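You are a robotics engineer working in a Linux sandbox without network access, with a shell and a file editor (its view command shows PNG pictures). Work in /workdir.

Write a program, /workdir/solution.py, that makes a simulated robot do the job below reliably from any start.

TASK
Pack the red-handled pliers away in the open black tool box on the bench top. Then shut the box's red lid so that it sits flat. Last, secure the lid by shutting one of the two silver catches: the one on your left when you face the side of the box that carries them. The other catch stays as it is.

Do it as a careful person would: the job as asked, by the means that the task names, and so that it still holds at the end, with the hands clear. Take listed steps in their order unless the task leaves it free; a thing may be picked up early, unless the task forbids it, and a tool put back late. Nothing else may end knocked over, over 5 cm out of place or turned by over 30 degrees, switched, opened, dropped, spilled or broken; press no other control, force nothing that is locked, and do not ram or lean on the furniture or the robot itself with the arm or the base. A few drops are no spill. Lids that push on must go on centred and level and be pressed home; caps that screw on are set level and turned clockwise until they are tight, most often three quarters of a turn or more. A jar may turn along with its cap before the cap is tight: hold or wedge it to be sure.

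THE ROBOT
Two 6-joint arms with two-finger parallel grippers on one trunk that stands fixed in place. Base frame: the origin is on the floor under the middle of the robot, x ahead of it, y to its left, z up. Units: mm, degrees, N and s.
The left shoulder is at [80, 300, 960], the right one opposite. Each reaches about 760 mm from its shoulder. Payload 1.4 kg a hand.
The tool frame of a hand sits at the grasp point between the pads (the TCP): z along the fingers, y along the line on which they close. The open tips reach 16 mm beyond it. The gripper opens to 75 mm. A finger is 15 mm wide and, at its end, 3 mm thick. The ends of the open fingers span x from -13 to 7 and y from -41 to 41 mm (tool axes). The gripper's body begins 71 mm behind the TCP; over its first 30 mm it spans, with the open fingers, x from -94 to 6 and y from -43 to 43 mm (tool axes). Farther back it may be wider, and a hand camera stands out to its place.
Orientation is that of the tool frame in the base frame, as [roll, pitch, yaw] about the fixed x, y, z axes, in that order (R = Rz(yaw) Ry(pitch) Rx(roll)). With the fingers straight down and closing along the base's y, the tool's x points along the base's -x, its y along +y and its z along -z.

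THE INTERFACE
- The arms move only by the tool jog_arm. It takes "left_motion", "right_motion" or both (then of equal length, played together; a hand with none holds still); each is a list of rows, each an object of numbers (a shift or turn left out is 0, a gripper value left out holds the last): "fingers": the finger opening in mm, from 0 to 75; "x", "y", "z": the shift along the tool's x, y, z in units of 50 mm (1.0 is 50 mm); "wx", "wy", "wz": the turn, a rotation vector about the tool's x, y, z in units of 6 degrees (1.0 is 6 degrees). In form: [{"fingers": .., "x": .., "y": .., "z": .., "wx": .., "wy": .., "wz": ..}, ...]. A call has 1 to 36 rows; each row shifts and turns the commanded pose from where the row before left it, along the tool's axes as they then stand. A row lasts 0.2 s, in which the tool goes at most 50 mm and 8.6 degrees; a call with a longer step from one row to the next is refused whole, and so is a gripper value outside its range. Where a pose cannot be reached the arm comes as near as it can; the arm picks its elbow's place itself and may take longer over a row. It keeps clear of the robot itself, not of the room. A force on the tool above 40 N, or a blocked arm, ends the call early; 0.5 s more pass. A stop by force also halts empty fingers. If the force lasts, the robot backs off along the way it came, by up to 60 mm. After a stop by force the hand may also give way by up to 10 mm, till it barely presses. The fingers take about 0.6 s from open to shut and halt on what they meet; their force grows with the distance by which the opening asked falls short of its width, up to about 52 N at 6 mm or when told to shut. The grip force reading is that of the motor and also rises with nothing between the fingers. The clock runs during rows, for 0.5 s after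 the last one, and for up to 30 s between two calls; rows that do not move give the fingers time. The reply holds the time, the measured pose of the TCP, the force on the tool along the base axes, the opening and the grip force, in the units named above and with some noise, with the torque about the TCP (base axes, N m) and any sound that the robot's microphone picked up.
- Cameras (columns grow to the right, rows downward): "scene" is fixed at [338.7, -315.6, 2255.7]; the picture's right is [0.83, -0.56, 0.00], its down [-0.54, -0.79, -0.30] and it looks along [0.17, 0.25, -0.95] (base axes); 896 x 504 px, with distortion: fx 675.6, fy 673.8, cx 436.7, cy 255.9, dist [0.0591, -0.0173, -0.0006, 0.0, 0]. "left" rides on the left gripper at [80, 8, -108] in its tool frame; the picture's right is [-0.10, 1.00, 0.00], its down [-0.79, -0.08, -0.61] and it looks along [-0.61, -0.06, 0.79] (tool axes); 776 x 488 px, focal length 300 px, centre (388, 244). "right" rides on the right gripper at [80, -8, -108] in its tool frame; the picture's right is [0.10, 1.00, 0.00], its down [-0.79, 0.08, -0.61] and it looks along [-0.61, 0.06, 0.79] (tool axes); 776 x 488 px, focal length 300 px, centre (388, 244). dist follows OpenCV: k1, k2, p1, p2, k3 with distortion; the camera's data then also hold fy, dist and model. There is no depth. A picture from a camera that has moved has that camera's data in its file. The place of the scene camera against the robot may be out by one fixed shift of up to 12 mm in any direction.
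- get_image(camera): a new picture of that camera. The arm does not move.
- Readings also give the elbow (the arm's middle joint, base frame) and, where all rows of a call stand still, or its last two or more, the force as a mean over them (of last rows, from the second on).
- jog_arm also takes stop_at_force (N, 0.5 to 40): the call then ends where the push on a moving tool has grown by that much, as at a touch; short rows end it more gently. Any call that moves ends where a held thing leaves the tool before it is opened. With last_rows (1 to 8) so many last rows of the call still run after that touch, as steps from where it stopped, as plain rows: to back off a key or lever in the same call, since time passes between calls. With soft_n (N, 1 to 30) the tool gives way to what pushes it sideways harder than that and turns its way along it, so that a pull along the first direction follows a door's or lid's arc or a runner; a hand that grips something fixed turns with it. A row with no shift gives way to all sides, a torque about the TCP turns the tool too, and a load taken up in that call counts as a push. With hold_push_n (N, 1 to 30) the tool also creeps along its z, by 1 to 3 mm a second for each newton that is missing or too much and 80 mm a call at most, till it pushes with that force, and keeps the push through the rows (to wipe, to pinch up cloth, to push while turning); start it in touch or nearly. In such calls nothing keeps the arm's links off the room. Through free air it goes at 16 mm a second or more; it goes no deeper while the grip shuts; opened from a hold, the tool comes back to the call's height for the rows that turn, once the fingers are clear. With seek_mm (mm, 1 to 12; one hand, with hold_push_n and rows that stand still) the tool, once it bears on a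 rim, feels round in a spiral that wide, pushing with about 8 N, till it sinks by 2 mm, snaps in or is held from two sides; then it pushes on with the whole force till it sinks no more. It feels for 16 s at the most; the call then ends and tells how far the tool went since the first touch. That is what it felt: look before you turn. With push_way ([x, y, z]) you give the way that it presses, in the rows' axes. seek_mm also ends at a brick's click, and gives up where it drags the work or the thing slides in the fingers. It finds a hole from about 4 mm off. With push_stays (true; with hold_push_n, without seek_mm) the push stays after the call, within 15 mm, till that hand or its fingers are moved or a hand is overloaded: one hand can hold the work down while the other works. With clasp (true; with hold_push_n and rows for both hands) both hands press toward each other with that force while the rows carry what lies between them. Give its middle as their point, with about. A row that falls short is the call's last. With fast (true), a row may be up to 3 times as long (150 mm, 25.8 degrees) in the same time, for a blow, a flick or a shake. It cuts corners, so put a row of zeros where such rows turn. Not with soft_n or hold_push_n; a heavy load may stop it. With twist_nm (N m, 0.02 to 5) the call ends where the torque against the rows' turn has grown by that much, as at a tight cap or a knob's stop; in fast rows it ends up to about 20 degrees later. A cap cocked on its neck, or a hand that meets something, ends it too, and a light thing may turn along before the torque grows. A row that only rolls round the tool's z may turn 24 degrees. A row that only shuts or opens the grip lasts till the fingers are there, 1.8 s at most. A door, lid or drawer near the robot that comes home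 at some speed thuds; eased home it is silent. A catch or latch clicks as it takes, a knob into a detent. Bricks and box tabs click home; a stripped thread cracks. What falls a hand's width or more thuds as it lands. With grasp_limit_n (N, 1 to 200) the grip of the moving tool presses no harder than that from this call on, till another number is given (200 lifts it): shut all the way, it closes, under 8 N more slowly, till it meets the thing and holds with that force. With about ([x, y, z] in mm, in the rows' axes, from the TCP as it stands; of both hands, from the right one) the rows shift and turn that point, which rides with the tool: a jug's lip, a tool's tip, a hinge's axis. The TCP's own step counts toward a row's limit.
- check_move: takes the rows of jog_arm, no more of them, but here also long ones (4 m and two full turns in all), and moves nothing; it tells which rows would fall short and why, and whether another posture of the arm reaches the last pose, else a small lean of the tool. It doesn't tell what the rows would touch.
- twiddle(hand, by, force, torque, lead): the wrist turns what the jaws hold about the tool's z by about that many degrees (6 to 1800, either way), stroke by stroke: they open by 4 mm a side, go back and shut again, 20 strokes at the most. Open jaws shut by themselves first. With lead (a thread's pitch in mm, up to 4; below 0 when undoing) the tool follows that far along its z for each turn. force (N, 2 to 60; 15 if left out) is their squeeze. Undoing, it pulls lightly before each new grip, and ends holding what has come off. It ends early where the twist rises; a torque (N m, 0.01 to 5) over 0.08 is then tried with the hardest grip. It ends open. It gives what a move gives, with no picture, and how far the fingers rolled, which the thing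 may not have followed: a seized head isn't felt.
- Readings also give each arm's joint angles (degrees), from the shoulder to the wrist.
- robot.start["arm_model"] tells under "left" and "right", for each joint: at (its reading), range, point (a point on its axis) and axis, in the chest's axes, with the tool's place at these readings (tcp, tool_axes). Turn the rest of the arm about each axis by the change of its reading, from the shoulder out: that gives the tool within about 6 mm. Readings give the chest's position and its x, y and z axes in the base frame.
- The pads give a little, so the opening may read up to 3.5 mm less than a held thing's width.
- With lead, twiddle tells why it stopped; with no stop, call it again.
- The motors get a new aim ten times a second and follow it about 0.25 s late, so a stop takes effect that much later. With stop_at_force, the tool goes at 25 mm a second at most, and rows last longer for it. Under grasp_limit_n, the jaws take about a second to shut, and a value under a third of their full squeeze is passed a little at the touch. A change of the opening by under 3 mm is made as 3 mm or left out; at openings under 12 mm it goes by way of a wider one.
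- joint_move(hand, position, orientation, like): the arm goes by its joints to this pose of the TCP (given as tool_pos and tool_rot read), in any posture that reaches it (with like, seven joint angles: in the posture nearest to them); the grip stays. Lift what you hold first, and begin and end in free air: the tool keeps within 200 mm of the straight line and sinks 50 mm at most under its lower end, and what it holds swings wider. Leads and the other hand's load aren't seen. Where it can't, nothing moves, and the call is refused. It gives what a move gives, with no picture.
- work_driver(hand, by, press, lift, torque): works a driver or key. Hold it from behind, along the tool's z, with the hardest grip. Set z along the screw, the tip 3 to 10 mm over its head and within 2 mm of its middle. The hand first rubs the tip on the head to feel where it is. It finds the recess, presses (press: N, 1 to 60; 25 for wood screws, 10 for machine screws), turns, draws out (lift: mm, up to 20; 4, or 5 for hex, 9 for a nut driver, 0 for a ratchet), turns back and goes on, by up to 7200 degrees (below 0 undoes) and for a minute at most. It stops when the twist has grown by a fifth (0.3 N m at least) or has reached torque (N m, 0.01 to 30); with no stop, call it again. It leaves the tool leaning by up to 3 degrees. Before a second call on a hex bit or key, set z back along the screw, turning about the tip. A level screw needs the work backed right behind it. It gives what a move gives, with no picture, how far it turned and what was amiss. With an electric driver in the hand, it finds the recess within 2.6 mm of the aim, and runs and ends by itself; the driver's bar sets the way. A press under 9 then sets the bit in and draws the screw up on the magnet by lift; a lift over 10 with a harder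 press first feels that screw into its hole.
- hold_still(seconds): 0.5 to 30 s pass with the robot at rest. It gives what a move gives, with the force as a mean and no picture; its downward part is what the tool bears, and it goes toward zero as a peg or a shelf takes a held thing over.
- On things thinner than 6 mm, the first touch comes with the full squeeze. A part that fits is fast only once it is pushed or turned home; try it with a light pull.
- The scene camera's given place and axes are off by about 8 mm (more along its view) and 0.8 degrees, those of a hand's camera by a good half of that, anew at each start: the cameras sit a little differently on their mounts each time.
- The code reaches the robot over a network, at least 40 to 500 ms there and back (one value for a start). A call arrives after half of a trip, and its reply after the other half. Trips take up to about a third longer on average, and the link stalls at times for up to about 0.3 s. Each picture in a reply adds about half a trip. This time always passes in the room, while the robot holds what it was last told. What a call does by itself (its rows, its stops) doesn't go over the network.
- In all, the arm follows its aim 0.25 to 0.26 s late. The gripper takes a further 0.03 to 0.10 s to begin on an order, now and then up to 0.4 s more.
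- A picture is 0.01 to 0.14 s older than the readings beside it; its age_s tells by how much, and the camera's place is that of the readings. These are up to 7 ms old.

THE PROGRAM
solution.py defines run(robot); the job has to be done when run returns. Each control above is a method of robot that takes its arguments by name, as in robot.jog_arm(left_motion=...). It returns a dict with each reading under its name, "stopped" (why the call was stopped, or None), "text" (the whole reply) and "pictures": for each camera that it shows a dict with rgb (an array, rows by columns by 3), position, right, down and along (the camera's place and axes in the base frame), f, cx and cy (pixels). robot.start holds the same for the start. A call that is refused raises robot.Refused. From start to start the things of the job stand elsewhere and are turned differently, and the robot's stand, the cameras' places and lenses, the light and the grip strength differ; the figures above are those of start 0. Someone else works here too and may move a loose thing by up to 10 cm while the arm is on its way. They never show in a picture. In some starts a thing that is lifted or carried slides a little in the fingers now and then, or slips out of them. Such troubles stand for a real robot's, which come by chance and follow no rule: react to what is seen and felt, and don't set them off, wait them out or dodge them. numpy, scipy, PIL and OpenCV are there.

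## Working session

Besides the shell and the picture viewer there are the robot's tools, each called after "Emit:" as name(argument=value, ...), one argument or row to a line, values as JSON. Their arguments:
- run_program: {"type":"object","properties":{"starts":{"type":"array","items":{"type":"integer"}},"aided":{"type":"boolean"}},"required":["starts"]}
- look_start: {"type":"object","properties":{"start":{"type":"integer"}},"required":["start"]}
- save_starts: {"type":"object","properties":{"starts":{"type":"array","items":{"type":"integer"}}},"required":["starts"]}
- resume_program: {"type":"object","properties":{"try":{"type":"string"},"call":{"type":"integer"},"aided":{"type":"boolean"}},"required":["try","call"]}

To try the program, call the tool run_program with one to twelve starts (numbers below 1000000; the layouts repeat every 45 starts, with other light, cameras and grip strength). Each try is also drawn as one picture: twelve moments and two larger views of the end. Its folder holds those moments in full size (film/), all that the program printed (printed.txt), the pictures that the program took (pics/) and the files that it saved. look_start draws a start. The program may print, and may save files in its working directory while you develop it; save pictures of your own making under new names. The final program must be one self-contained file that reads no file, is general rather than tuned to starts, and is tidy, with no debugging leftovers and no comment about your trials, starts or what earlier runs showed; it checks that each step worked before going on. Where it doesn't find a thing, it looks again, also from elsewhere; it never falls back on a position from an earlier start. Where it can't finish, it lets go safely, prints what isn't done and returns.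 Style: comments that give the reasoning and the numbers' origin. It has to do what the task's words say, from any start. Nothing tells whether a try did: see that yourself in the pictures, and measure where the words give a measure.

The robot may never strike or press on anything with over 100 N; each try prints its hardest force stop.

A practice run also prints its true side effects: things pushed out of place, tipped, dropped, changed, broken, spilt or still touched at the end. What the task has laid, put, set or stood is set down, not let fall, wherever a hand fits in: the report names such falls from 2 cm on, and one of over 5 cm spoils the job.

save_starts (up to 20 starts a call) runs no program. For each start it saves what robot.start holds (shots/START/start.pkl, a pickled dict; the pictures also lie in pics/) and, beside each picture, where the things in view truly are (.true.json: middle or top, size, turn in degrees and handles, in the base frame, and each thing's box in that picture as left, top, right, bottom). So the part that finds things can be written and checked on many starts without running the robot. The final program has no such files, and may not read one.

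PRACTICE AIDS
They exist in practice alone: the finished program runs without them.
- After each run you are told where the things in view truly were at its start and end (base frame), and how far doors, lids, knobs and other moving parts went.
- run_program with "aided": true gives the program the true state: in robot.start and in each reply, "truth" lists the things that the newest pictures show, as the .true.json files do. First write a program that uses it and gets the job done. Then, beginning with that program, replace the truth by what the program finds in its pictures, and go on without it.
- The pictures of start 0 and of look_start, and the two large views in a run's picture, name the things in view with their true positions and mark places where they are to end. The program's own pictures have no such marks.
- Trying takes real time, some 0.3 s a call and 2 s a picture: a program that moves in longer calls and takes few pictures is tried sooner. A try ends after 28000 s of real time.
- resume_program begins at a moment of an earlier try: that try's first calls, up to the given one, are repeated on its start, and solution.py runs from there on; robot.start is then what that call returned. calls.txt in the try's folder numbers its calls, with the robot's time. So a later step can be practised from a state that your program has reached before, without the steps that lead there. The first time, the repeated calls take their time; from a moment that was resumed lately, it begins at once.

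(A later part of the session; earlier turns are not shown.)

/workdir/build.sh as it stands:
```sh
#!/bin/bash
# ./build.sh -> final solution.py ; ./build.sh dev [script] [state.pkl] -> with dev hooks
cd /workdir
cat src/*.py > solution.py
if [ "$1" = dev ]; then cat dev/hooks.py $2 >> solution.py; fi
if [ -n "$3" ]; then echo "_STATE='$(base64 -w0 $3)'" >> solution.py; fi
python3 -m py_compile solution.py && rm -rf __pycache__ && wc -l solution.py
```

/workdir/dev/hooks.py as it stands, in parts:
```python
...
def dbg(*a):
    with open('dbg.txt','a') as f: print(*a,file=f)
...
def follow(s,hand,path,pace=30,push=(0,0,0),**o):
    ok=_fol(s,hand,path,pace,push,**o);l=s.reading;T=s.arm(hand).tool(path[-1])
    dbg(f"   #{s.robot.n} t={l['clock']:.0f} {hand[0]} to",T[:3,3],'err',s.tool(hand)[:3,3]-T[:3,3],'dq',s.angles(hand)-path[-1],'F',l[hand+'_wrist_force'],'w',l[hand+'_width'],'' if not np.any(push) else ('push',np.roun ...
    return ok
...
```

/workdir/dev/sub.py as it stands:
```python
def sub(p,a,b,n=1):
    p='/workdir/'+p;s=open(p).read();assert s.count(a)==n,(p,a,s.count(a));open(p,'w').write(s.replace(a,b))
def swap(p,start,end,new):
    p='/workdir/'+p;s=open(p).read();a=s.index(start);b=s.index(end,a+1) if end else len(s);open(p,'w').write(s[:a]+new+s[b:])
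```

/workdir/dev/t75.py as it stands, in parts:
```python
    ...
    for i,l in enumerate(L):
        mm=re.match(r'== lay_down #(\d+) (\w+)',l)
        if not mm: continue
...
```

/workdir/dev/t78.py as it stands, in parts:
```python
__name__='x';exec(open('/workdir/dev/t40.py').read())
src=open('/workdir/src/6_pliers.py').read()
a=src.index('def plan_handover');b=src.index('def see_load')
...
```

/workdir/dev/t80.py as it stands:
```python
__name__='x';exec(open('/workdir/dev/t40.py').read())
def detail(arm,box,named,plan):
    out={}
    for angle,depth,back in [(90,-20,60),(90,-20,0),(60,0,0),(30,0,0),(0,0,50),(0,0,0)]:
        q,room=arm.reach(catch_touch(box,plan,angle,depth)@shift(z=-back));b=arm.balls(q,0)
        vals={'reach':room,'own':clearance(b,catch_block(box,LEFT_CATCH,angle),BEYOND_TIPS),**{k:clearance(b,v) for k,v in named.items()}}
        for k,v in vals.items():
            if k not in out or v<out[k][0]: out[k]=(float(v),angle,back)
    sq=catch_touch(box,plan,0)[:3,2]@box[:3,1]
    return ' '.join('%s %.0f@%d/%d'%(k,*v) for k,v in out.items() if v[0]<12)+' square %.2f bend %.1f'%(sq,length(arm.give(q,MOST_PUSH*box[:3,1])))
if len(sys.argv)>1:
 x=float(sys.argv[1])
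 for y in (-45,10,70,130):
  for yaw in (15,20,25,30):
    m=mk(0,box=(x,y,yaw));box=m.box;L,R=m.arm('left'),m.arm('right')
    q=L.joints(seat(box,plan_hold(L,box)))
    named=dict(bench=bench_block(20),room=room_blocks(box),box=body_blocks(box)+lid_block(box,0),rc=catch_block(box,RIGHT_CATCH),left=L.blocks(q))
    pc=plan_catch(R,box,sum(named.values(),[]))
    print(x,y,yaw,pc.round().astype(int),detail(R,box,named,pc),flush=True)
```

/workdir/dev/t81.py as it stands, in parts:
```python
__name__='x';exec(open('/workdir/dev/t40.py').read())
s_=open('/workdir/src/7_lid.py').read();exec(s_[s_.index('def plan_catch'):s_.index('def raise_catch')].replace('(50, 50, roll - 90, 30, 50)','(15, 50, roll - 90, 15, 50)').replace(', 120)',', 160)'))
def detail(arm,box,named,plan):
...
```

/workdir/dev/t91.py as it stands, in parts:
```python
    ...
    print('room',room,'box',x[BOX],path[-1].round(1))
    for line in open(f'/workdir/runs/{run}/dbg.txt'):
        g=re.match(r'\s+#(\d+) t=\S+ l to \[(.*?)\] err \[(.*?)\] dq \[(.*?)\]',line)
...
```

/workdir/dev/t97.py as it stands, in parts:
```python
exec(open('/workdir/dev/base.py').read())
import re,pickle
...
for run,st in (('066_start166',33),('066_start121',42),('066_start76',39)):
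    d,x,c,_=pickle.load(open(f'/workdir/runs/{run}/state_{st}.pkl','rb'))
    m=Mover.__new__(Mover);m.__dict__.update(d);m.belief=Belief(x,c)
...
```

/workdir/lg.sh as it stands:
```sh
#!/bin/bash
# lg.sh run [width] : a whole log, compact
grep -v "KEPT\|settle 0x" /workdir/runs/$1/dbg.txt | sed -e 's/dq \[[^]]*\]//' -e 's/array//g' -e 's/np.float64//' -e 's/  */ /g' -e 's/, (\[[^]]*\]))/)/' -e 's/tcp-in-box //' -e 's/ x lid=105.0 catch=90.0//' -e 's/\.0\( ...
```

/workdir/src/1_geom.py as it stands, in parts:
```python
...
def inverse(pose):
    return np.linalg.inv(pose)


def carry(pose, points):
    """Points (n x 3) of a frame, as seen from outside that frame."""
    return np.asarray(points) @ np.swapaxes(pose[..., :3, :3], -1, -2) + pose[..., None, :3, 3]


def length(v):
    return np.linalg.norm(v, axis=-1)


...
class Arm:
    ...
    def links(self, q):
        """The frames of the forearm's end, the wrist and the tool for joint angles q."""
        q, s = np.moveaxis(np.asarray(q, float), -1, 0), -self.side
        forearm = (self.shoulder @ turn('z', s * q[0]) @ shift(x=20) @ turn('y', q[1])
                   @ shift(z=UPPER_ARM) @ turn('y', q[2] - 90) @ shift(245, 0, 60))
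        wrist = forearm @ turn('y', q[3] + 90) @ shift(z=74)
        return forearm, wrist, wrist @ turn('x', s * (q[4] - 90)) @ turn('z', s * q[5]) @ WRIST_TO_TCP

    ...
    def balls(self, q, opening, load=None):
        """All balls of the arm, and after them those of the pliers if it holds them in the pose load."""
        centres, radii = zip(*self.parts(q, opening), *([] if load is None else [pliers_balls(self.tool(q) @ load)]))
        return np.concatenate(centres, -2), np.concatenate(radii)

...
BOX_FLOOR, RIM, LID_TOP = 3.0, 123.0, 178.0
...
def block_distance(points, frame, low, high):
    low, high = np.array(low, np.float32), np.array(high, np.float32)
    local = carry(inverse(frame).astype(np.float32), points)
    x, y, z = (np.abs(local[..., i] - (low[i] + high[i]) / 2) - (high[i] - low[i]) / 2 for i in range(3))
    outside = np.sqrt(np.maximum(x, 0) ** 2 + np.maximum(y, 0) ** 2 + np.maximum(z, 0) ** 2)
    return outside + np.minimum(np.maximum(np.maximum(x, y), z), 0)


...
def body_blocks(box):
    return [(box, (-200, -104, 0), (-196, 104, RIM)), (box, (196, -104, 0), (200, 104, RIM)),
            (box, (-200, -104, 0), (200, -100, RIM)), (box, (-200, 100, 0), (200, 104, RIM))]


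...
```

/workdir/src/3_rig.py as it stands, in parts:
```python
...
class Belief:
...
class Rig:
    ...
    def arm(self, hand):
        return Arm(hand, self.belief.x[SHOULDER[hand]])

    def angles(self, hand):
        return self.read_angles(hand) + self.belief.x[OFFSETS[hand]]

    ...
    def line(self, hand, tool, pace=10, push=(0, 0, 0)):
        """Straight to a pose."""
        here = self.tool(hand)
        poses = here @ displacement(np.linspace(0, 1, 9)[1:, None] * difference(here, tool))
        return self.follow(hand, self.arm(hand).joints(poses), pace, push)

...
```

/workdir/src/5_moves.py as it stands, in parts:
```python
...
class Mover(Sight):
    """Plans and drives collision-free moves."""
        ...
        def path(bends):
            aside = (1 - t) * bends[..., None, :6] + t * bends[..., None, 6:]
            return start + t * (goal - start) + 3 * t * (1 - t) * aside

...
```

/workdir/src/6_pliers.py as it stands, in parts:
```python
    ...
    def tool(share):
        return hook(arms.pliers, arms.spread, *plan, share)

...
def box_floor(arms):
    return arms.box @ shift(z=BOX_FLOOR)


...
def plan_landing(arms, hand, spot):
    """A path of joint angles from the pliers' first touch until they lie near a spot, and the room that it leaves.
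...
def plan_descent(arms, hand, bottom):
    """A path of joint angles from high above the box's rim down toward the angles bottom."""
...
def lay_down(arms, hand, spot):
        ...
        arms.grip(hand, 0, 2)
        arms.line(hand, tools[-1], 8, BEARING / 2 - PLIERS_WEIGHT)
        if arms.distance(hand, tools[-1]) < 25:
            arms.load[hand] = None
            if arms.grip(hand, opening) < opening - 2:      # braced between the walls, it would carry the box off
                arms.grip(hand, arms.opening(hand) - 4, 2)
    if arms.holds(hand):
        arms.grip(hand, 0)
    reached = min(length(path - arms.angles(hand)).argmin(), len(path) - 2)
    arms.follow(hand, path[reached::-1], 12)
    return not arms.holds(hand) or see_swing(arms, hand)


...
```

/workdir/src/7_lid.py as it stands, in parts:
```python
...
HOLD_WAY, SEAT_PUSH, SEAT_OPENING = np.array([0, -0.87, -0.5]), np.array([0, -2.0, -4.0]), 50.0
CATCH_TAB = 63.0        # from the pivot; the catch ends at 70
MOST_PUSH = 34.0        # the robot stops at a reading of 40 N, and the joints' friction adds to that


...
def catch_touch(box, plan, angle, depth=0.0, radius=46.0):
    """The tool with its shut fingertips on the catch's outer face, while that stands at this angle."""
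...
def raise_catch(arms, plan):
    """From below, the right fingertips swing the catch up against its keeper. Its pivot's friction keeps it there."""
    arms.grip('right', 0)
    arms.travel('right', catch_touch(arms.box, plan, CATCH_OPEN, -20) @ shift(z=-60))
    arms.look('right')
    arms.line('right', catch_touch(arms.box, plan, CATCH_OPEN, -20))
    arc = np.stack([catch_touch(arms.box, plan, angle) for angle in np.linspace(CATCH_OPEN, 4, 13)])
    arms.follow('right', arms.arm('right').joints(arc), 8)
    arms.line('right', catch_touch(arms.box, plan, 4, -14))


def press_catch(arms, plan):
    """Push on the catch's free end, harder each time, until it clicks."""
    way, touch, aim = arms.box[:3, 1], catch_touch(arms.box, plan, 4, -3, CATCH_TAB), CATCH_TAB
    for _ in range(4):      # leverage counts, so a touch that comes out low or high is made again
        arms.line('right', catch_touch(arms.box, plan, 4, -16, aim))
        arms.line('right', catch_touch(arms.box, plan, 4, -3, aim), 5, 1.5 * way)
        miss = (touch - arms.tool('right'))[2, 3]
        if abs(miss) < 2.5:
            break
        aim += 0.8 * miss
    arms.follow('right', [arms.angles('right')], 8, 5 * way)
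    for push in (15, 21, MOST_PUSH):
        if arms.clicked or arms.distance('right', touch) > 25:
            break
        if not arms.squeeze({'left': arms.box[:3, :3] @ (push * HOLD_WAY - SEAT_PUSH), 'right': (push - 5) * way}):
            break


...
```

```bash
cd /workdir && cat > dev/t99.py <<'E'
exec(open('/workdir/dev/base.py').read())
import re,pickle
NAMES=['finger']*30+['rail']*9+['motor']*4+['camera']*4+['wrist']*4+['forearm']*6+['pliers']*16
for run in sys.argv[1:]:
    txt=open(f'/workdir/runs/{run}/dbg.txt').read()
    for g0 in re.finditer(r'== lay_down #(\d+) (\w+)',txt):
        st,h=int(g0[1]),g0[2]
        d,x,c,_=pickle.load(open(f'/workdir/runs/{run}/state_{st}.pkl','rb'))
        m=Mover.__new__(Mover);m.__dict__.update(d);m.belief=Belief(x,c)
        landing,room=plan_landing(m,h,box_floor(m));desc=plan_descent(m,h,landing[0]);path=np.vstack([desc,landing]);A=m.arm(h)
        print(run,st,h,'room %.1f'%room,path[-1].round(0))
        part=txt[g0.end():].split('\n== ')[0];lean={int(a):b for a,b in re.findall(r'#(\d+) \[.*?STOP/TEXT.*?the \w+ (\w+ leant on something, up to \d+)',part)}
        for g in re.finditer(r'#(\d+) t=\S+ %s to \[(.*?)\] err \[(.*?)\] dq \[(.*?)\]'%h[0],part):
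            p,dq=np.array(g[2].split(),float),np.array(g[4].split(),float);k=length(A.tool(path)[:,:3,3]-p).argmin()
            if length(A.tool(path[k])[:3,3]-p)>4 or k<8: continue
            q=path[k]+dq;F,W,T=A.links(q);t=np.linspace(0,1,200)[:,None];out=[]
            cc,r=A.balls(q,54,m.load[h]);dd=block_distance(cc.astype(np.float32),*body_blocks(m.box)[0])-r
            P=np.array((-196,-104,RIM))+t*np.array((0,208,0));Pt=carry(inverse(T)@m.box,P);Pw=carry(inverse(W)@m.box,P)
            i=np.hypot(Pt[:,0]+44,Pt[:,1]).argmin()
            print('  #',g[1],k,'err',g[3],'%s %.0f'%(NAMES[dd.argmin()],dd.min()),'rim in tool',(Pt[i]+(44,0,0)).round(),'r %.0f'%np.hypot(Pt[i,0]+44,Pt[i,1]),'in wrist',Pw[i].round(),lean.get(int(g[1]),'').replace('leant on something, up to',''))
E
python3 dev/t99.py 069_start166 069_start211 069_start256 069_start76 069_start121 066_start31 066_start121 066_start166 069_start37 069_start82
```

```text
069_start166 33 right room -2.7 [ 32.  75.  24.  20. 101.  44.]
  # 41 8 err 0.9 0.8 6.5 camera 9 rim in tool [  46.  -48. -139.] r 67 in wrist [67. -6. 27.] 
  # 42 10 err  3.9  2.2 19.5 camera 8 rim in tool [  34.  -35. -151.] r 49 in wrist [49. -4. 15.] 
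  # 43 11 err  5.7  1.9 15.  motor 7 rim in tool [  26.  -26. -159.] r 37 in wrist [37. -2.  7.] 
  # 46 11 err 0.8 0.4 5.1 camera 2 rim in tool [  22.  -22. -159.] r 31 in wrist [31. -2.  7.] wrist  8
069_start211 33 right room -4.6 [ 34.  76.  23.  19.  88. -43.]
  # 42 8 err  0.5  0.2 12.  camera 6 rim in tool [  53.   49. -141.] r 72 in wrist [72.  2. 25.] 
  # 43 10 err  1.3  5.1 10.  camera 6 rim in tool [  29.   28. -157.] r 40 in wrist [40.  1.  9.] 
  # 44 11 err  2.4  6.9 13.2 camera 6 rim in tool [  26.   24. -161.] r 35 in wrist [35.  0.  5.] 
  # 47 11 err -1.7  3.5  3.5 camera 0 rim in tool [  22.   21. -161.] r 30 in wrist [30.  0.  5.] wrist  14
069_start256 33 right room -1.8 [ 33.  75.  25.  21. 104.  45.]
  # 41 8 err -0.8  1.2  9.  camera 9 rim in tool [  48.  -48. -139.] r 68 in wrist [68. -6. 27.] 
  # 42 10 err  3.2  1.8 13.  camera 8 rim in tool [  30.  -31. -153.] r 44 in wrist [44. -3. 13.] 
  # 43 11 err  4.7 -0.1 13.  motor 4 rim in tool [  24.  -24. -157.] r 34 in wrist [34. -2.  9.] 
  # 46 11 err -1.9 -2.1 -8.3 motor -2 rim in tool [  19.  -18. -163.] r 26 in wrist [26. -0.  3.] wrist  8
069_start76 39 right room -3.1 [ 33.  75.  24.  21. 103.  45.]
  # 47 8 err -0.1 -1.6  1.  camera 7 rim in tool [  40.  -45. -140.] r 60 in wrist [60. -6. 26.] 
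  # 48 10 err  3.4  0.7 17.5 camera 7 rim in tool [  32.  -33. -149.] r 46 in wrist [46. -4. 17.] 
  # 49 11 err  5.6  1.2 10.3 motor 5 rim in tool [  24.  -24. -160.] r 34 in wrist [34. -2.  6.] 
  # 52 11 err -1.  -1.5 -1.6 motor -1 rim in tool [  20.  -19. -159.] r 28 in wrist [28. -2.  7.] wrist  10
069_start121 78 left room -1.1 [ 29.  65.  41.  25. 126.  -1.]
  # 88 8 err -2.1 -0.5 10.7 camera 9 rim in tool [  62.  -47. -134.] r 78 in wrist [ 67. -12.  50.] 
  # 89 10 err -0.2 -3.6 18.1 camera 3 rim in tool [  44.  -32. -144.] r 54 in wrist [ 45. -11.  36.] 
  # 90 11 err  2.7 -3.8 27.5 camera 3 rim in tool [  43.  -30. -146.] r 52 in wrist [ 43. -11.  33.] forearm  5
  # 93 11 err  2.5 -3.9 25.5 camera 2 rim in tool [  41.  -29. -147.] r 51 in wrist [ 42. -11.  32.] forearm  8
069_start121 97 left room -0.9 [ 29.  65.  41.  24. 126.  -1.]
069_start121 109 left room -0.9 [ 29.  65.  41.  25. 126.  -1.]
069_start121 166 right room -0.9 [ 33.  75.  25.  19.  77. -37.]
  # 175 8 err -0.8  1.8  3.1 camera 10 rim in tool [  54.   42. -141.] r 68 in wrist [68.  6. 25.] 
  # 176 10 err 0.1 5.7 9.6 camera 9 rim in tool [  36.   28. -152.] r 45 in wrist [45.  4. 14.] 
  # 177 11 err -1.2  4.5 -1.4 motor 3 rim in tool [  25.   19. -160.] r 31 in wrist [31.  2.  6.] 
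  # 180 11 err -1.4  3.9  3.2 motor 3 rim in tool [  26.   20. -157.] r 32 in wrist [32.  3.  9.] wrist  9
066_start31 43 right room -4.4 [ 34.  76.  23.  19.  88. -42.]
066_start121 42 right room -6.6 [ 29.  76.  21.  26.  74. -49.]
066_start166 33 right room -1.5 [ 31.  75.  25.  19. 100.  45.]
069_start37 52 left room 2.0 [ 25.  73.  27.  30. 116.  73.]
  # 61 8 err  0.6 -2.2 10.9 camera 10 rim in tool [  46.   66. -157.] r 81 in wrist [ 77. -19.  19.] 
  # 62 10 err  1.9 -3.2  9.7 camera 7 rim in tool [  31.   40. -174.] r 51 in wrist [ 47. -20.   2.] 
  # 63 11 err  2.1 -1.6  5.1 camera 7 rim in tool [  25.   31. -182.] r 40 in wrist [ 37. -20.  -7.] 
  # 66 11 err  0.5 -0.5  3.9 camera 5 rim in tool [  25.   31. -181.] r 40 in wrist [ 37. -20.  -7.] 
069_start82 55 left room 2.1 [ 25.  73.  27.  31. 116.  74.]
  # 63 8 err -0.  -2.1  2.6 camera 10 rim in tool [  47.   59. -161.] r 75 in wrist [ 72. -19.  15.] 
  # 64 10 err  0.4 -2.9  0.9 camera 6 rim in tool [  28.   36. -178.] r 46 in wrist [ 43. -20.  -3.] 
  # 65 11 err  4.4 -3.4  6.7 motor 8 rim in tool [  23.   32. -184.] r 39 in wrist [ 37. -20. -10.] 
  # 68 11 err  1.8 -2.4  5.2 camera 6 rim in tool [  24.   31. -182.] r 39 in wrist [ 36. -20.  -8.] 
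```

```bash
cd /workdir && ./lg.sh 069_start256 170 | sed -n '/== lay_down/,/== take_lid/p' | tail -22; ./lg.sh 069_start76 170 | sed -n '/== shut_catch/,$p' | head -90
```

```text
 #43 t=129 r to [647.5 77.9 898.7] err [ 4.7 -0.1 13. ] F [-3.3, -2.2, -2.8] w 53 
 #44 ['right'] STOP/TEXT None ['the right wrist leant on something, up to 11 N']
 #44 t=132 r to [652.2 77.7 911.7] err [-0.9 -1.7 -2.8] F [6, 3.3, 0.4] w 53 ('push', [0, 0, -4])
 #45 ['right'] STOP/TEXT None ['the right wrist leant on something, up to 8 N']
 #45 grip right (0, 2) {} -> 53.8 5.9
 #46 ['right'] STOP/TEXT None ['the right wrist leant on something, up to 8 N']
 #46 t=135 r to [647.5 77.9 898.7] err [-1.9 -2.1 -8.3] F [4.7, 3.2, -0.8] w 53.8 ('push', [0, 0, -3])
 #47 ['right'] STOP/TEXT None ['the right wrist leant on something, up to 12 N']
 #47 grip right (71,) {} -> 70.6 0.0
 #48 ['right'] STOP/TEXT stopped in row 4 (right hand): the arm was blocked (hand on something outside) ['the right wrist leant on something, up to 11 N']
 #48 t=138 r to [ 652.2 55.1 1097.8] err [ -6.7 21.7 -202. ] F [-5.8, -3.8, -0.5] w 70.6 
 #49 truth pliers@[646, 99, 872]/172.0/1 ol box@[695, 115, 921]/32.0/0
 #50 fix_aim right True
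 #51 t=147 r to [ 498.4 1.3 1121. ] err [-1. -0.1 -4. ] F [0.3, -1.4, -1.7] w 70.6 
 #52 look right True (78, 107) tries 1 box [691.2 112.6 31.8] moved [ 2.9 -1.4 2.7] [ 0.1 -0.3 -0.2 -2.3 1.4 1.5] [-24.6 -2. -0.1]
 #52 pliers True (59, 92) tries 16 [634.1 78.4 170.6] 1 [([644, 98, 872], 172)]
 #53 t=156 r to [ 270. -340. 1010.] err [-1.3 0.4 -0.8] F [3.6, 1, 2.9] w 70.6 
 #54 fix_aim left True
 #55 t=161 l to [ 383.2 41.6 1145.2] err [1.4 0.6 2.3] F [-2.9, 3.2, -3.1] w 74.9 
 #56 look left True (117, 141) tries 1 box [683.9 109.8 32.3] moved [ 6.8 -1.8 2.9] [ 0.7 -0.3 -0.1 -0.3 1.1 -3.5] [-9.8 -1.1 1.8]
 #57 fit_lid True 105 [(17, 149), (21, 152), (24, 184), (117, 141)] [684.6 110.5 32.1]
== take_lid #57
== shut_catch #79
== hold_box #79
 #80 grip left (50,) {} -> 49.9 0.0
 #81 t=216 l to [ 521.4 165.5 1056.9] err [ 0.4 -1.2 1.5] F [-2.9, -1.3, 0.5] w 49.9 
 #82 look left True (61, 75) tries 1 box [702.1 121.3 33.4] moved [ 0.1 1.1 -1. ] [ 0.1 -0.2 -0.1 -0.1 1.4 -3.4] [ 1.4 -2.3 0.8]
 #83 t=218 l to [ 543.3 147.6 1035.1] err [-0.2 -0.2 0.9] F [-4, 0.4, -1.7] w 49.9 
 #84 t=220 l to [ 549.4 142.7 1028.8] err [ 1.5 -1.7 1.5] F [-4.3, 2, 2.8] w 50.2 ('push', [1, -2, -4])
 #85 truth pliers@[649, 95, 872]/172.0/1 x lid=-0 catch=90 ol box@[695, 114, 921]/33.0/0
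== raise_catch #85 [15. 69.9 89.6 29.8 92.3]
 #86 grip right (0,) {} -> 0 43.5
 #87 t=227 r to [ 648.9 -118.7 935.4] err [ 0.4 -1. 0.5] F [-6.9, -1.3, 0.5] w 0 
 #88 look right False (33, 103) tries 1 box [702.1 121.3 33.4] moved [0. 0. 0.] [ 0.1 0. -0.1 -2.7 0.8 0.8] [-7.4 -1.1 0.6]
 #89 t=230 r to [686.4 -76.6 914.8] err [-0.2 -1.7 0.9] F [-7.6, -1.5, 0.1] w 0 
 #90 t=234 r to [675.6 -59.6 995.2] err [ 4.7 -6.5 4.1] F [0, -1.2, 0.7] w 0 
 #91 t=235 r to [683.3 -71.2 994.3] err [-0. 0.4 3.7] F [3, 1, 0.6] w 0 
 #92 truth x lid=-0 catch=3.6 ol box@[695, 114, 921]/33.0/0
== press_catch #92 [15. 69.9 89.6 29.8 92.3]
 #93 t=237 r to [ 685. -73.9 1011.1] err [ 0.9 0.9 -10.5] F [-0.5, 0.9, -2.3] w 0 
 #94 t=240 r to [ 677.9 -63.1 1012. ] err [ 2.1 -3.1 -11.5] F [9.3, -0.4, -1.5] w 0 ('push', [-1, 1, 0])
 #95 t=242 r to [ 685.4 -74.4 1020.2] err [ -0.7 3.5 -19.3] F [-8, -0.4, -1.6] w 0 
 #96 t=245 r to [ 678.2 -63.6 1021.1] err [ 1.8 -2.6 -20. ] F [9.1, -0.8, -3.1] w 0 ('push', [-1, 1, 0])
 #97 t=247 r to [ 685.7 -74.9 1028.9] err [ -0.8 4.2 -27.2] F [3.5, 1.4, -3.8] w 0 
 #98 t=250 r to [ 678.6 -64.1 1029.8] err [ 1.9 -2. -28. ] F [9.2, -1.6, -3.7] w 0 ('push', [-1, 1, 0])
 #99 t=253 r to [ 686. -75.4 1037. ] err [ 1.1 2.8 -29.4] F [1, 0.9, -2.2] w 0 
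 #100 t=256 r to [ 678.9 -64.6 1037.9] err [-3.1 8.3 -8.6] F [12.7, 2.7, -0.2] w 0 ('push', [-1, 1, 0])
 #101 t=258 r to [ 675.7 -56.3 1029.4] err [-7.6 9.7 2.4] F [-1.5, -3.9, 0.1] w 0 ('push', [-3, 4, 0])
 #102 truth x lid=-0 catch=3.6 ol box@[695, 114, 921]/33.0/0
TROUBLE g the catch did not click home
 #103 t=260 r to [ 668.2 -46.6 1031.8] err [ 1.6 -1.1 1.9] F [-2.8, -0.7, -0.1] w 0 
 #104 t=262 r to [ 647.9 -92.3 1030.8] err [ 1.2 0.5 -8.4] F [7.4, -0.4, -1.2] w 0 
 #105 t=264 l to [ 551.5 141.1 1030.4] err [0.7 0.2 1.8] F [-4.5, 0.3, 0.7] w 49.9 
 #106 t=266 l to [ 520.9 165.7 1061.4] err [ 0.8 -0.8 -3.5] F [4.6, -1, 0.7] w 49.9 
 #107 t=271 r to [ 270. -340. 1010.] err [-0. -3.7 -3. ] F [3.1, 1, 1.3] w 0 
 #108 t=275 l to [ 270. 340. 1010.] err [ 0.4 -1. -2.1] F [2.5, -2.4, -0.2] w 49.9 
 #109 look scene True (105, 166) tries 1 box [700.3 110.9 32.7] moved [3.9 0.3 0. ]
== shut_catch #109
== hold_box #109
 #110 grip left (50,) {} -> 49.9 0.1
 #111 t=281 l to [ 520.6 156.3 1056.9] err [-0.9 0.6 1.5] F [-3.7, 0.7, -1.1] w 49.9 
 #112 look left True (60, 74) tries 1 box [700.1 111.2 32.6] moved [ 0.7 -1.9 -0.6] [ 0.2 -0.1 -0.1 -0.2 1.4 -3.3] [ 2.2 -3.7 0.5]
 #113 t=284 l to [ 541.6 139.5 1035.1] err [-0.9 1.2 0.7] F [-5.3, 0.9, -1.4] w 49.9 
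 #114 t=286 l to [ 547.6 134.5 1028.8] err [-0.8 0.4 0.9] F [-5.7, 2.9, 2.3] w 50.4 ('push', [1, -2, -4])
 #115 truth x lid=-0 catch=3.7 ol box@[695, 114, 921]/33.0/0
== raise_catch #115 [17.4 70.2 89.6 32.6 92.9]
 #116 grip right (0,) {} -> 0 43.2
 #117 t=292 r to [ 645.8 -130. 935. ] err [ 1.2 -0.9 1. ] F [-11.3, 0.2, 1.4] w 0 
 #118 look right False (36, 100) tries 1 box [700.1 111.2 32.6] moved [0. 0. 0.] [ 0.1 0. -0.1 -2.7 0.8 0.8] [-7.4 -0.9 0.6]
 #119 t=295 r to [682.1 -86.8 914.7] err [ 0.5 -1.7 0.7] F [-8.5, -1.1, 0.6] w 0 
 #120 t=299 r to [671.7 -69.6 995.1] err [ 2.8 -1.8 0.2] F [-8.4, -1.2, 1.2] w 0 
 #121 t=300 r to [679.2 -81.3 994.2] err [-0. 1.4 0.6] F [-8.6, -0.7, 0.5] w 0 
 #122 truth x lid=-0 catch=3.6 ol box@[695, 114, 921]/33.0/0
== press_catch #122 [17.4 70.2 89.6 32.6 92.9]
 #123 t=302 r to [ 680.9 -84. 1011. ] err [ 0.3 0.4 -11.8] F [-2.6, 0.6, -2.3] w 0 
 #124 t=305 r to [ 673.9 -73.1 1011.9] err [ -0.5 0.9 -12.9] F [-2.7, -1.7, -0.7] w 0 ('push', [-1, 1, 0])
 #125 t=307 r to [ 681.3 -84.6 1021.3] err [ 0.1 1.8 -17.6] F [-2.1, 0.5, -1.5] w 0 
 #126 t=310 r to [ 674.3 -73.7 1022.2] err [ 0.9 -0.3 -12.1] F [4.9, -1.5, -0.5] w 0 ('push', [-1, 1, 0])
 #127 t=312 r to [ 675.2 -74. 1010. ] err [0.4 2.2 3.8] F [-6.4, -5, 1.6] w 0 ('push', [-3, 4, 0])
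 #128 ['left', 'right'] STOP/TEXT stopped in row 6 (left hand): the held thing left the tool ['heard: click']
 #128 squeeze ('left', 12) ('right', 10, ([-103.2, -131.8, 146.3]))
 #129 truth x lid=-0 catch=-0 ol box@[695, 114, 921]/33.0/0
 #130 truth x lid=-0 catch=-0 ol box@[695, 114, 921]/33.0/0
 #131 t=315 r to [ 677.3 -69.8 1006.1] err [-0.9 -0.7 0.1] F [-2.3, -0.2, 0.6] w 0 
 #132 t=318 r to [ 655.7 -114.9 1005.3] err [-4.9 0.2 -4.3] F [8.5, 0, -2] w 0 
 #133 t=319 l to [ 548.3 137.8 1031.7] err [0. 0. 0.] F [0.4, 0, 0.5] w 50.2 
 #134 t=321 l to [ 517.9 162.5 1062.9] err [ 0.5 -2.7 -1.4] F [4.6, -0.6, 0.9] w 50.2 
 #135 fix_aim right True
 #136 t=327 r to [ 270. -340. 1010.] err [ 1.1 -0.5 1. ] F [2.6, 0.2, 1.5] w 0 
 #137 fix_aim left True
 #138 t=332 l to [ 270. 340. 1010.] err [ 0.2 -0.1 -0.6] F [3.5, -0.6, 2.5] w 50.2 
```

```bash
cd /workdir && grep -E "^ +#(9[0-9]|10[01]|12[0-7]) " runs/069_start76/dbg.txt | cut -c1-170; for r in runs/069_* runs/066_*; do echo $r $(awk '/== press_catch/{f=1} f&&/ r to /{print}  /squeeze|TROUBLE/{if(f)exit}' $r/dbg.txt | sed -e 's/.*err \[ *[-0-9.]* *[-0-9.]* *\([-0-9.]*\) *\] dq.*/\1/' | tr '\n' ' ') $(grep -m1 "== press_catch" $r/dbg.txt | cut -d' ' -f4-); done; cat dev/t96.py
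```

```text
   #90 t=234 r to [675.6 -59.6 995.2] err [ 4.7 -6.5  4.1] dq [-0.5 -0.3 -0.4  0.4  0.8 -0.4] F [0.0, -1.2, 0.7] w 0.0 
   #91 t=235 r to [683.3 -71.2 994.3] err [-0.   0.4  3.7] dq [ 0.   0.1 -0.7  0.2 -0.2  0. ] F [3.0, 1.0, 0.6] w 0.0 
 #92 truth x lid=-0.0 catch=3.6 ol box@[695, 114, 921]/33.0/0
   #93 t=237 r to [ 685.   -73.9 1011.1] err [  0.9   0.9 -10.5] dq [ 0.1  1.2 -0.6  0.4 -0.  -0.1] F [-0.5, 0.9, -2.3] w 0.0 
   #94 t=240 r to [ 677.9  -63.1 1012. ] err [  2.1  -3.1 -11.5] dq [-0.3  1.1 -0.3  0.5 -0.1 -0.2] F [9.3, -0.4, -1.5] w 0.0 ('push', [-1.0, 1.0, 0.0])
   #95 t=242 r to [ 685.4  -74.4 1020.2] err [ -0.7   3.5 -19.3] dq [ 0.3  1.3 -0.2  3.1 -0.3 -0.3] F [-8.0, -0.4, -1.6] w 0.0 
   #96 t=245 r to [ 678.2  -63.6 1021.1] err [  1.8  -2.6 -20. ] dq [-0.3  1.5  0.2  0.9 -0.2 -0.5] F [9.1, -0.8, -3.1] w 0.0 ('push', [-1.0, 1.0, 0.0])
   #97 t=247 r to [ 685.7  -74.9 1028.9] err [ -0.8   4.2 -27.2] dq [ 0.3  2.  -0.6  3.6 -0.6 -0.9] F [3.5, 1.4, -3.8] w 0.0 
   #98 t=250 r to [ 678.6  -64.1 1029.8] err [  1.9  -2.  -28. ] dq [-0.2  1.9  0.2  2.1 -0.3 -0.7] F [9.2, -1.6, -3.7] w 0.0 ('push', [-1.0, 1.0, 0.0])
   #99 t=253 r to [ 686.   -75.4 1037. ] err [  1.1   2.8 -29.4] dq [ 0.2  3.  -1.7  3.3 -0.6 -0.9] F [1.0, 0.9, -2.2] w 0.0 
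   #100 t=256 r to [ 678.9  -64.6 1037.9] err [-3.1  8.3 -8.6] dq [ 0.7  1.4 -1.1  0.4 -0.8 -0.1] F [12.7, 2.7, -0.2] w 0.0 ('push', [-1.0, 1.0, 0.0])
   #101 t=258 r to [ 675.7  -56.3 1029.4] err [-7.6  9.7  2.4] dq [ 0.8 -0.1  0.  -0.4 -1.3  0.1] F [-1.5, -3.9, 0.1] w 0.0 ('push', [-3.0, 4.0, 0.0])
   #120 t=299 r to [671.7 -69.6 995.1] err [ 2.8 -1.8  0.2] dq [-0.2  0.5 -1.2  0.8  0.2 -0.5] F [-8.4, -1.2, 1.2] w 0.0 
   #121 t=300 r to [679.2 -81.3 994.2] err [-0.   1.4  0.6] dq [ 0.1  0.4 -1.   0.6 -0.2 -0.2] F [-8.6, -0.7, 0.5] w 0.0 
 #122 truth x lid=-0.0 catch=3.6 ol box@[695, 114, 921]/33.0/0
   #123 t=302 r to [ 680.9  -84.  1011. ] err [  0.3   0.4 -11.8] dq [-0.   1.7 -1.6  1.5 -0.6 -0.5] F [-2.6, 0.6, -2.3] w 0.0 
   #124 t=305 r to [ 673.9  -73.1 1011.9] err [ -0.5   0.9 -12.9] dq [ 0.   1.5 -0.6  0.2 -0.7  0. ] F [-2.7, -1.7, -0.7] w 0.0 ('push', [-1.0, 1.0, 0.0])
   #125 t=307 r to [ 681.3  -84.6 1021.3] err [  0.1   1.8 -17.6] dq [ 0.1  2.1 -1.6  2.2 -0.7 -0.3] F [-2.1, 0.5, -1.5] w 0.0 
   #126 t=310 r to [ 674.3  -73.7 1022.2] err [  0.9  -0.3 -12.1] dq [-0.1  2.  -1.8  1.1 -0.8 -0.1] F [4.9, -1.5, -0.5] w 0.0 ('push', [-1.0, 1.0, 0.0])
   #127 t=312 r to [ 675.2  -74.  1010. ] err [0.4 2.2 3.8] dq [ 0.2  0.7 -2.1  1.3 -0.2 -0. ] F [-6.4, -5.0, 1.6] w 0.0 ('push', [-3.0, 4.0, 0.0])
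runs/069_start121 -12.1 -11.2 -19.3 -19.8 -27.4 -28. -34.8 -35.9 -3. [23.1 70.7 90.4 32.5 94. ]
runs/069_start127 -5.5 -9.3 -2.6 -6.1 0.4 [38. 71.1 83.4 59.3 93.6]
runs/069_start166 -6.3 -10.1 -16.4 -17.3 -23.8 -24.3 -30.3 -31.1 -0.9 [15.7 70.1 89.7 28.7 94.9]
runs/069_start172 -7.7 -8.7 0.7 -3.6 4.6 -0.7 4.4 0. -0. [45.2 73.3 71.8 61.5 93.7]
runs/069_start211 -10.5 -11.8 -19.9 -20.5 -28.4 -29. -36.3 -37.2 -0.8 [15.2 69.6 90.9 29.9 92.3]
runs/069_start256 -9.8 -9.1 -15. -15.3 -21.2 -21.9 -27.3 -27.9 -0.9 [15. 70.1 89.5 30.5 94.9]
runs/069_start31 -8.2 -10.5 -7.8 -8.9 -1.1 [15. 69.7 90.4 26. 95. ]
runs/069_start37 -6.5 -9.6 -1.8 -6.9 -0.4 [46.6 73.6 70.6 62. 92.6]
runs/069_start76 -10.5 -11.5 -19.3 -20. -27.2 -28. -29.4 -8.6 2.4 [15. 69.9 89.6 29.8 92.3]
runs/069_start82 -10. -10.9 -7.9 -11.4 -1.4 -6.4 4.1 -3.9 0.1 [35. 70.4 88.4 60.5 94.1]
runs/066_start121
runs/066_start127 -6.2 -7.5 0.9 -3.7 -0.2 [40.9 71.7 78.4 61.3 93.5]
runs/066_start166
runs/066_start31
runs/066_start37 -5.4 -9.5 3.9 -3.7 3.1 -2. -0. [45.5 73.2 71.5 61.8 95. ]
runs/066_start47 1.6 -2.5 0.6 [37.7 69.8 93.3 63. 77.7]
runs/066_start65 1.9 -3.2 1.3 -2.1 0.3 [30. 66. 98.5 52. 74. ]
runs/066_start66 -9.6 -11. -3.1 -6.8 -0.7 [50. 74.2 70. 53.5 94.9]
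runs/066_start67 -5.1 -6.7 -4.4 -5.4 -0. [35.1 70.4 88.9 56.2 94.6]
runs/066_start70 3.4 -2.8 11.8 -1.3 -0.9 [50.2 74.5 70.4 57.6 94.6]
runs/066_start76 -10.7 -12.6 -15. -7.1 4.1 2. 8.5 8.3 3.2 [15.2 70.2 88.6 26.2 95. ]
runs/066_start82 -2.1 -6.2 -0.8 -3.8 -1.3 [37.3 70.9 84.5 63.9 93.1]
import sys;args=sys.argv[1:];sys.argv=sys.argv[:1]
exec(open('/workdir/dev/t80.py').read())
new=plan_catch;s_=open('/workdir/old/src_060/7_lid.py').read();exec(s_[s_.index('def plan_catch'):s_.index('def raise_catch')]);old=plan_catch
for n in args:
    m=mk(int(n)) if ',' not in n else mk(0,box=eval(n));box=m.box;L,R=m.arm('left'),Arm('right',(-5,0,0))
    q=L.joints(seat(box,plan_hold(L,box)))
    named=dict(bench=bench_block(20),room=room_blocks(box),box=body_blocks(box)+lid_block(box,0),rc=catch_block(box,RIGHT_CATCH),left=L.blocks(q))
    out=[]
    for f in (old,new):
        pc=f(R,box,sum(named.values(),[]));out.append(str(pc.round().astype(int))+' elb %.0f '%R.joints(catch_touch(box,pc,4,-16,63))[2]+detail(R,box,named,pc))
    print(n,m.belief.x[BOX].astype(int),' | '.join(out),flush=True)
```

```bash
cd /workdir && rm -rf old/src_069 && cp -r src old/src_069 && python3 - <<'E'
exec(open('/workdir/dev/sub.py').read())
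sub('src/6_pliers.py','''    reached = min(length(path - arms.angles(hand)).argmin(), len(path) - 2)
    arms.follow(hand, path[reached::-1], 12)
''','''    for _ in range(3):      # out by the way it came in; after a stop, on from where it has got to
        reached = min(length(path - arms.angles(hand)).argmin(), len(path) - 2)
        if arms.follow(hand, path[reached::-1], 12):
            break
''')
sub('src/7_lid.py','''CATCH_TAB = 63.0        # from the pivot; the catch ends at 70
''','''CATCH_TAB = 63.0        # from the pivot; the catch ends at 70
RUN_UP = 28.0           # the tab is bent outward, and a fingertip that rises any nearer would stick under it
''')
sub('src/7_lid.py',"arms.line('right', catch_touch(arms.box, plan, 4, -14))","arms.line('right', catch_touch(arms.box, plan, 4, -RUN_UP))")
sub('src/7_lid.py',"arms.line('right', catch_touch(arms.box, plan, 4, -16, aim))","arms.line('right', catch_touch(arms.box, plan, 4, -RUN_UP, aim))")
E
./build.sh dev && timeout 500 python3 dev/sim.py 31; ls runs/069_start76/*.jpg | tail -20
```

```text
2010 solution.py
31 dry ok 27.9
log hash 1b2e45ad2b2fcf35d93d0ca9b33d7884
runs/069_start76/v057_right.jpg
runs/069_start76/v060_left.jpg
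runs/069_start76/v061_lid.jpg
runs/069_start76/v064_left.jpg
runs/069_start76/v068_snap_scene.jpg
runs/069_start76/v076_snap_scene.jpg
runs/069_start76/v078_left.jpg
runs/069_start76/v079_lid.jpg
runs/069_start76/v082_left.jpg
runs/069_start76/v085_snap_scene.jpg
runs/069_start76/v088_right.jpg
runs/069_start76/v092_snap_scene.jpg
runs/069_start76/v102_snap_scene.jpg
runs/069_start76/v109_scene.jpg
runs/069_start76/v112_left.jpg
runs/069_start76/v115_snap_scene.jpg
runs/069_start76/v118_right.jpg
runs/069_start76/v122_snap_scene.jpg
runs/069_start76/v129_snap_scene.jpg
runs/069_start76/v130_snap_scene.jpg
```

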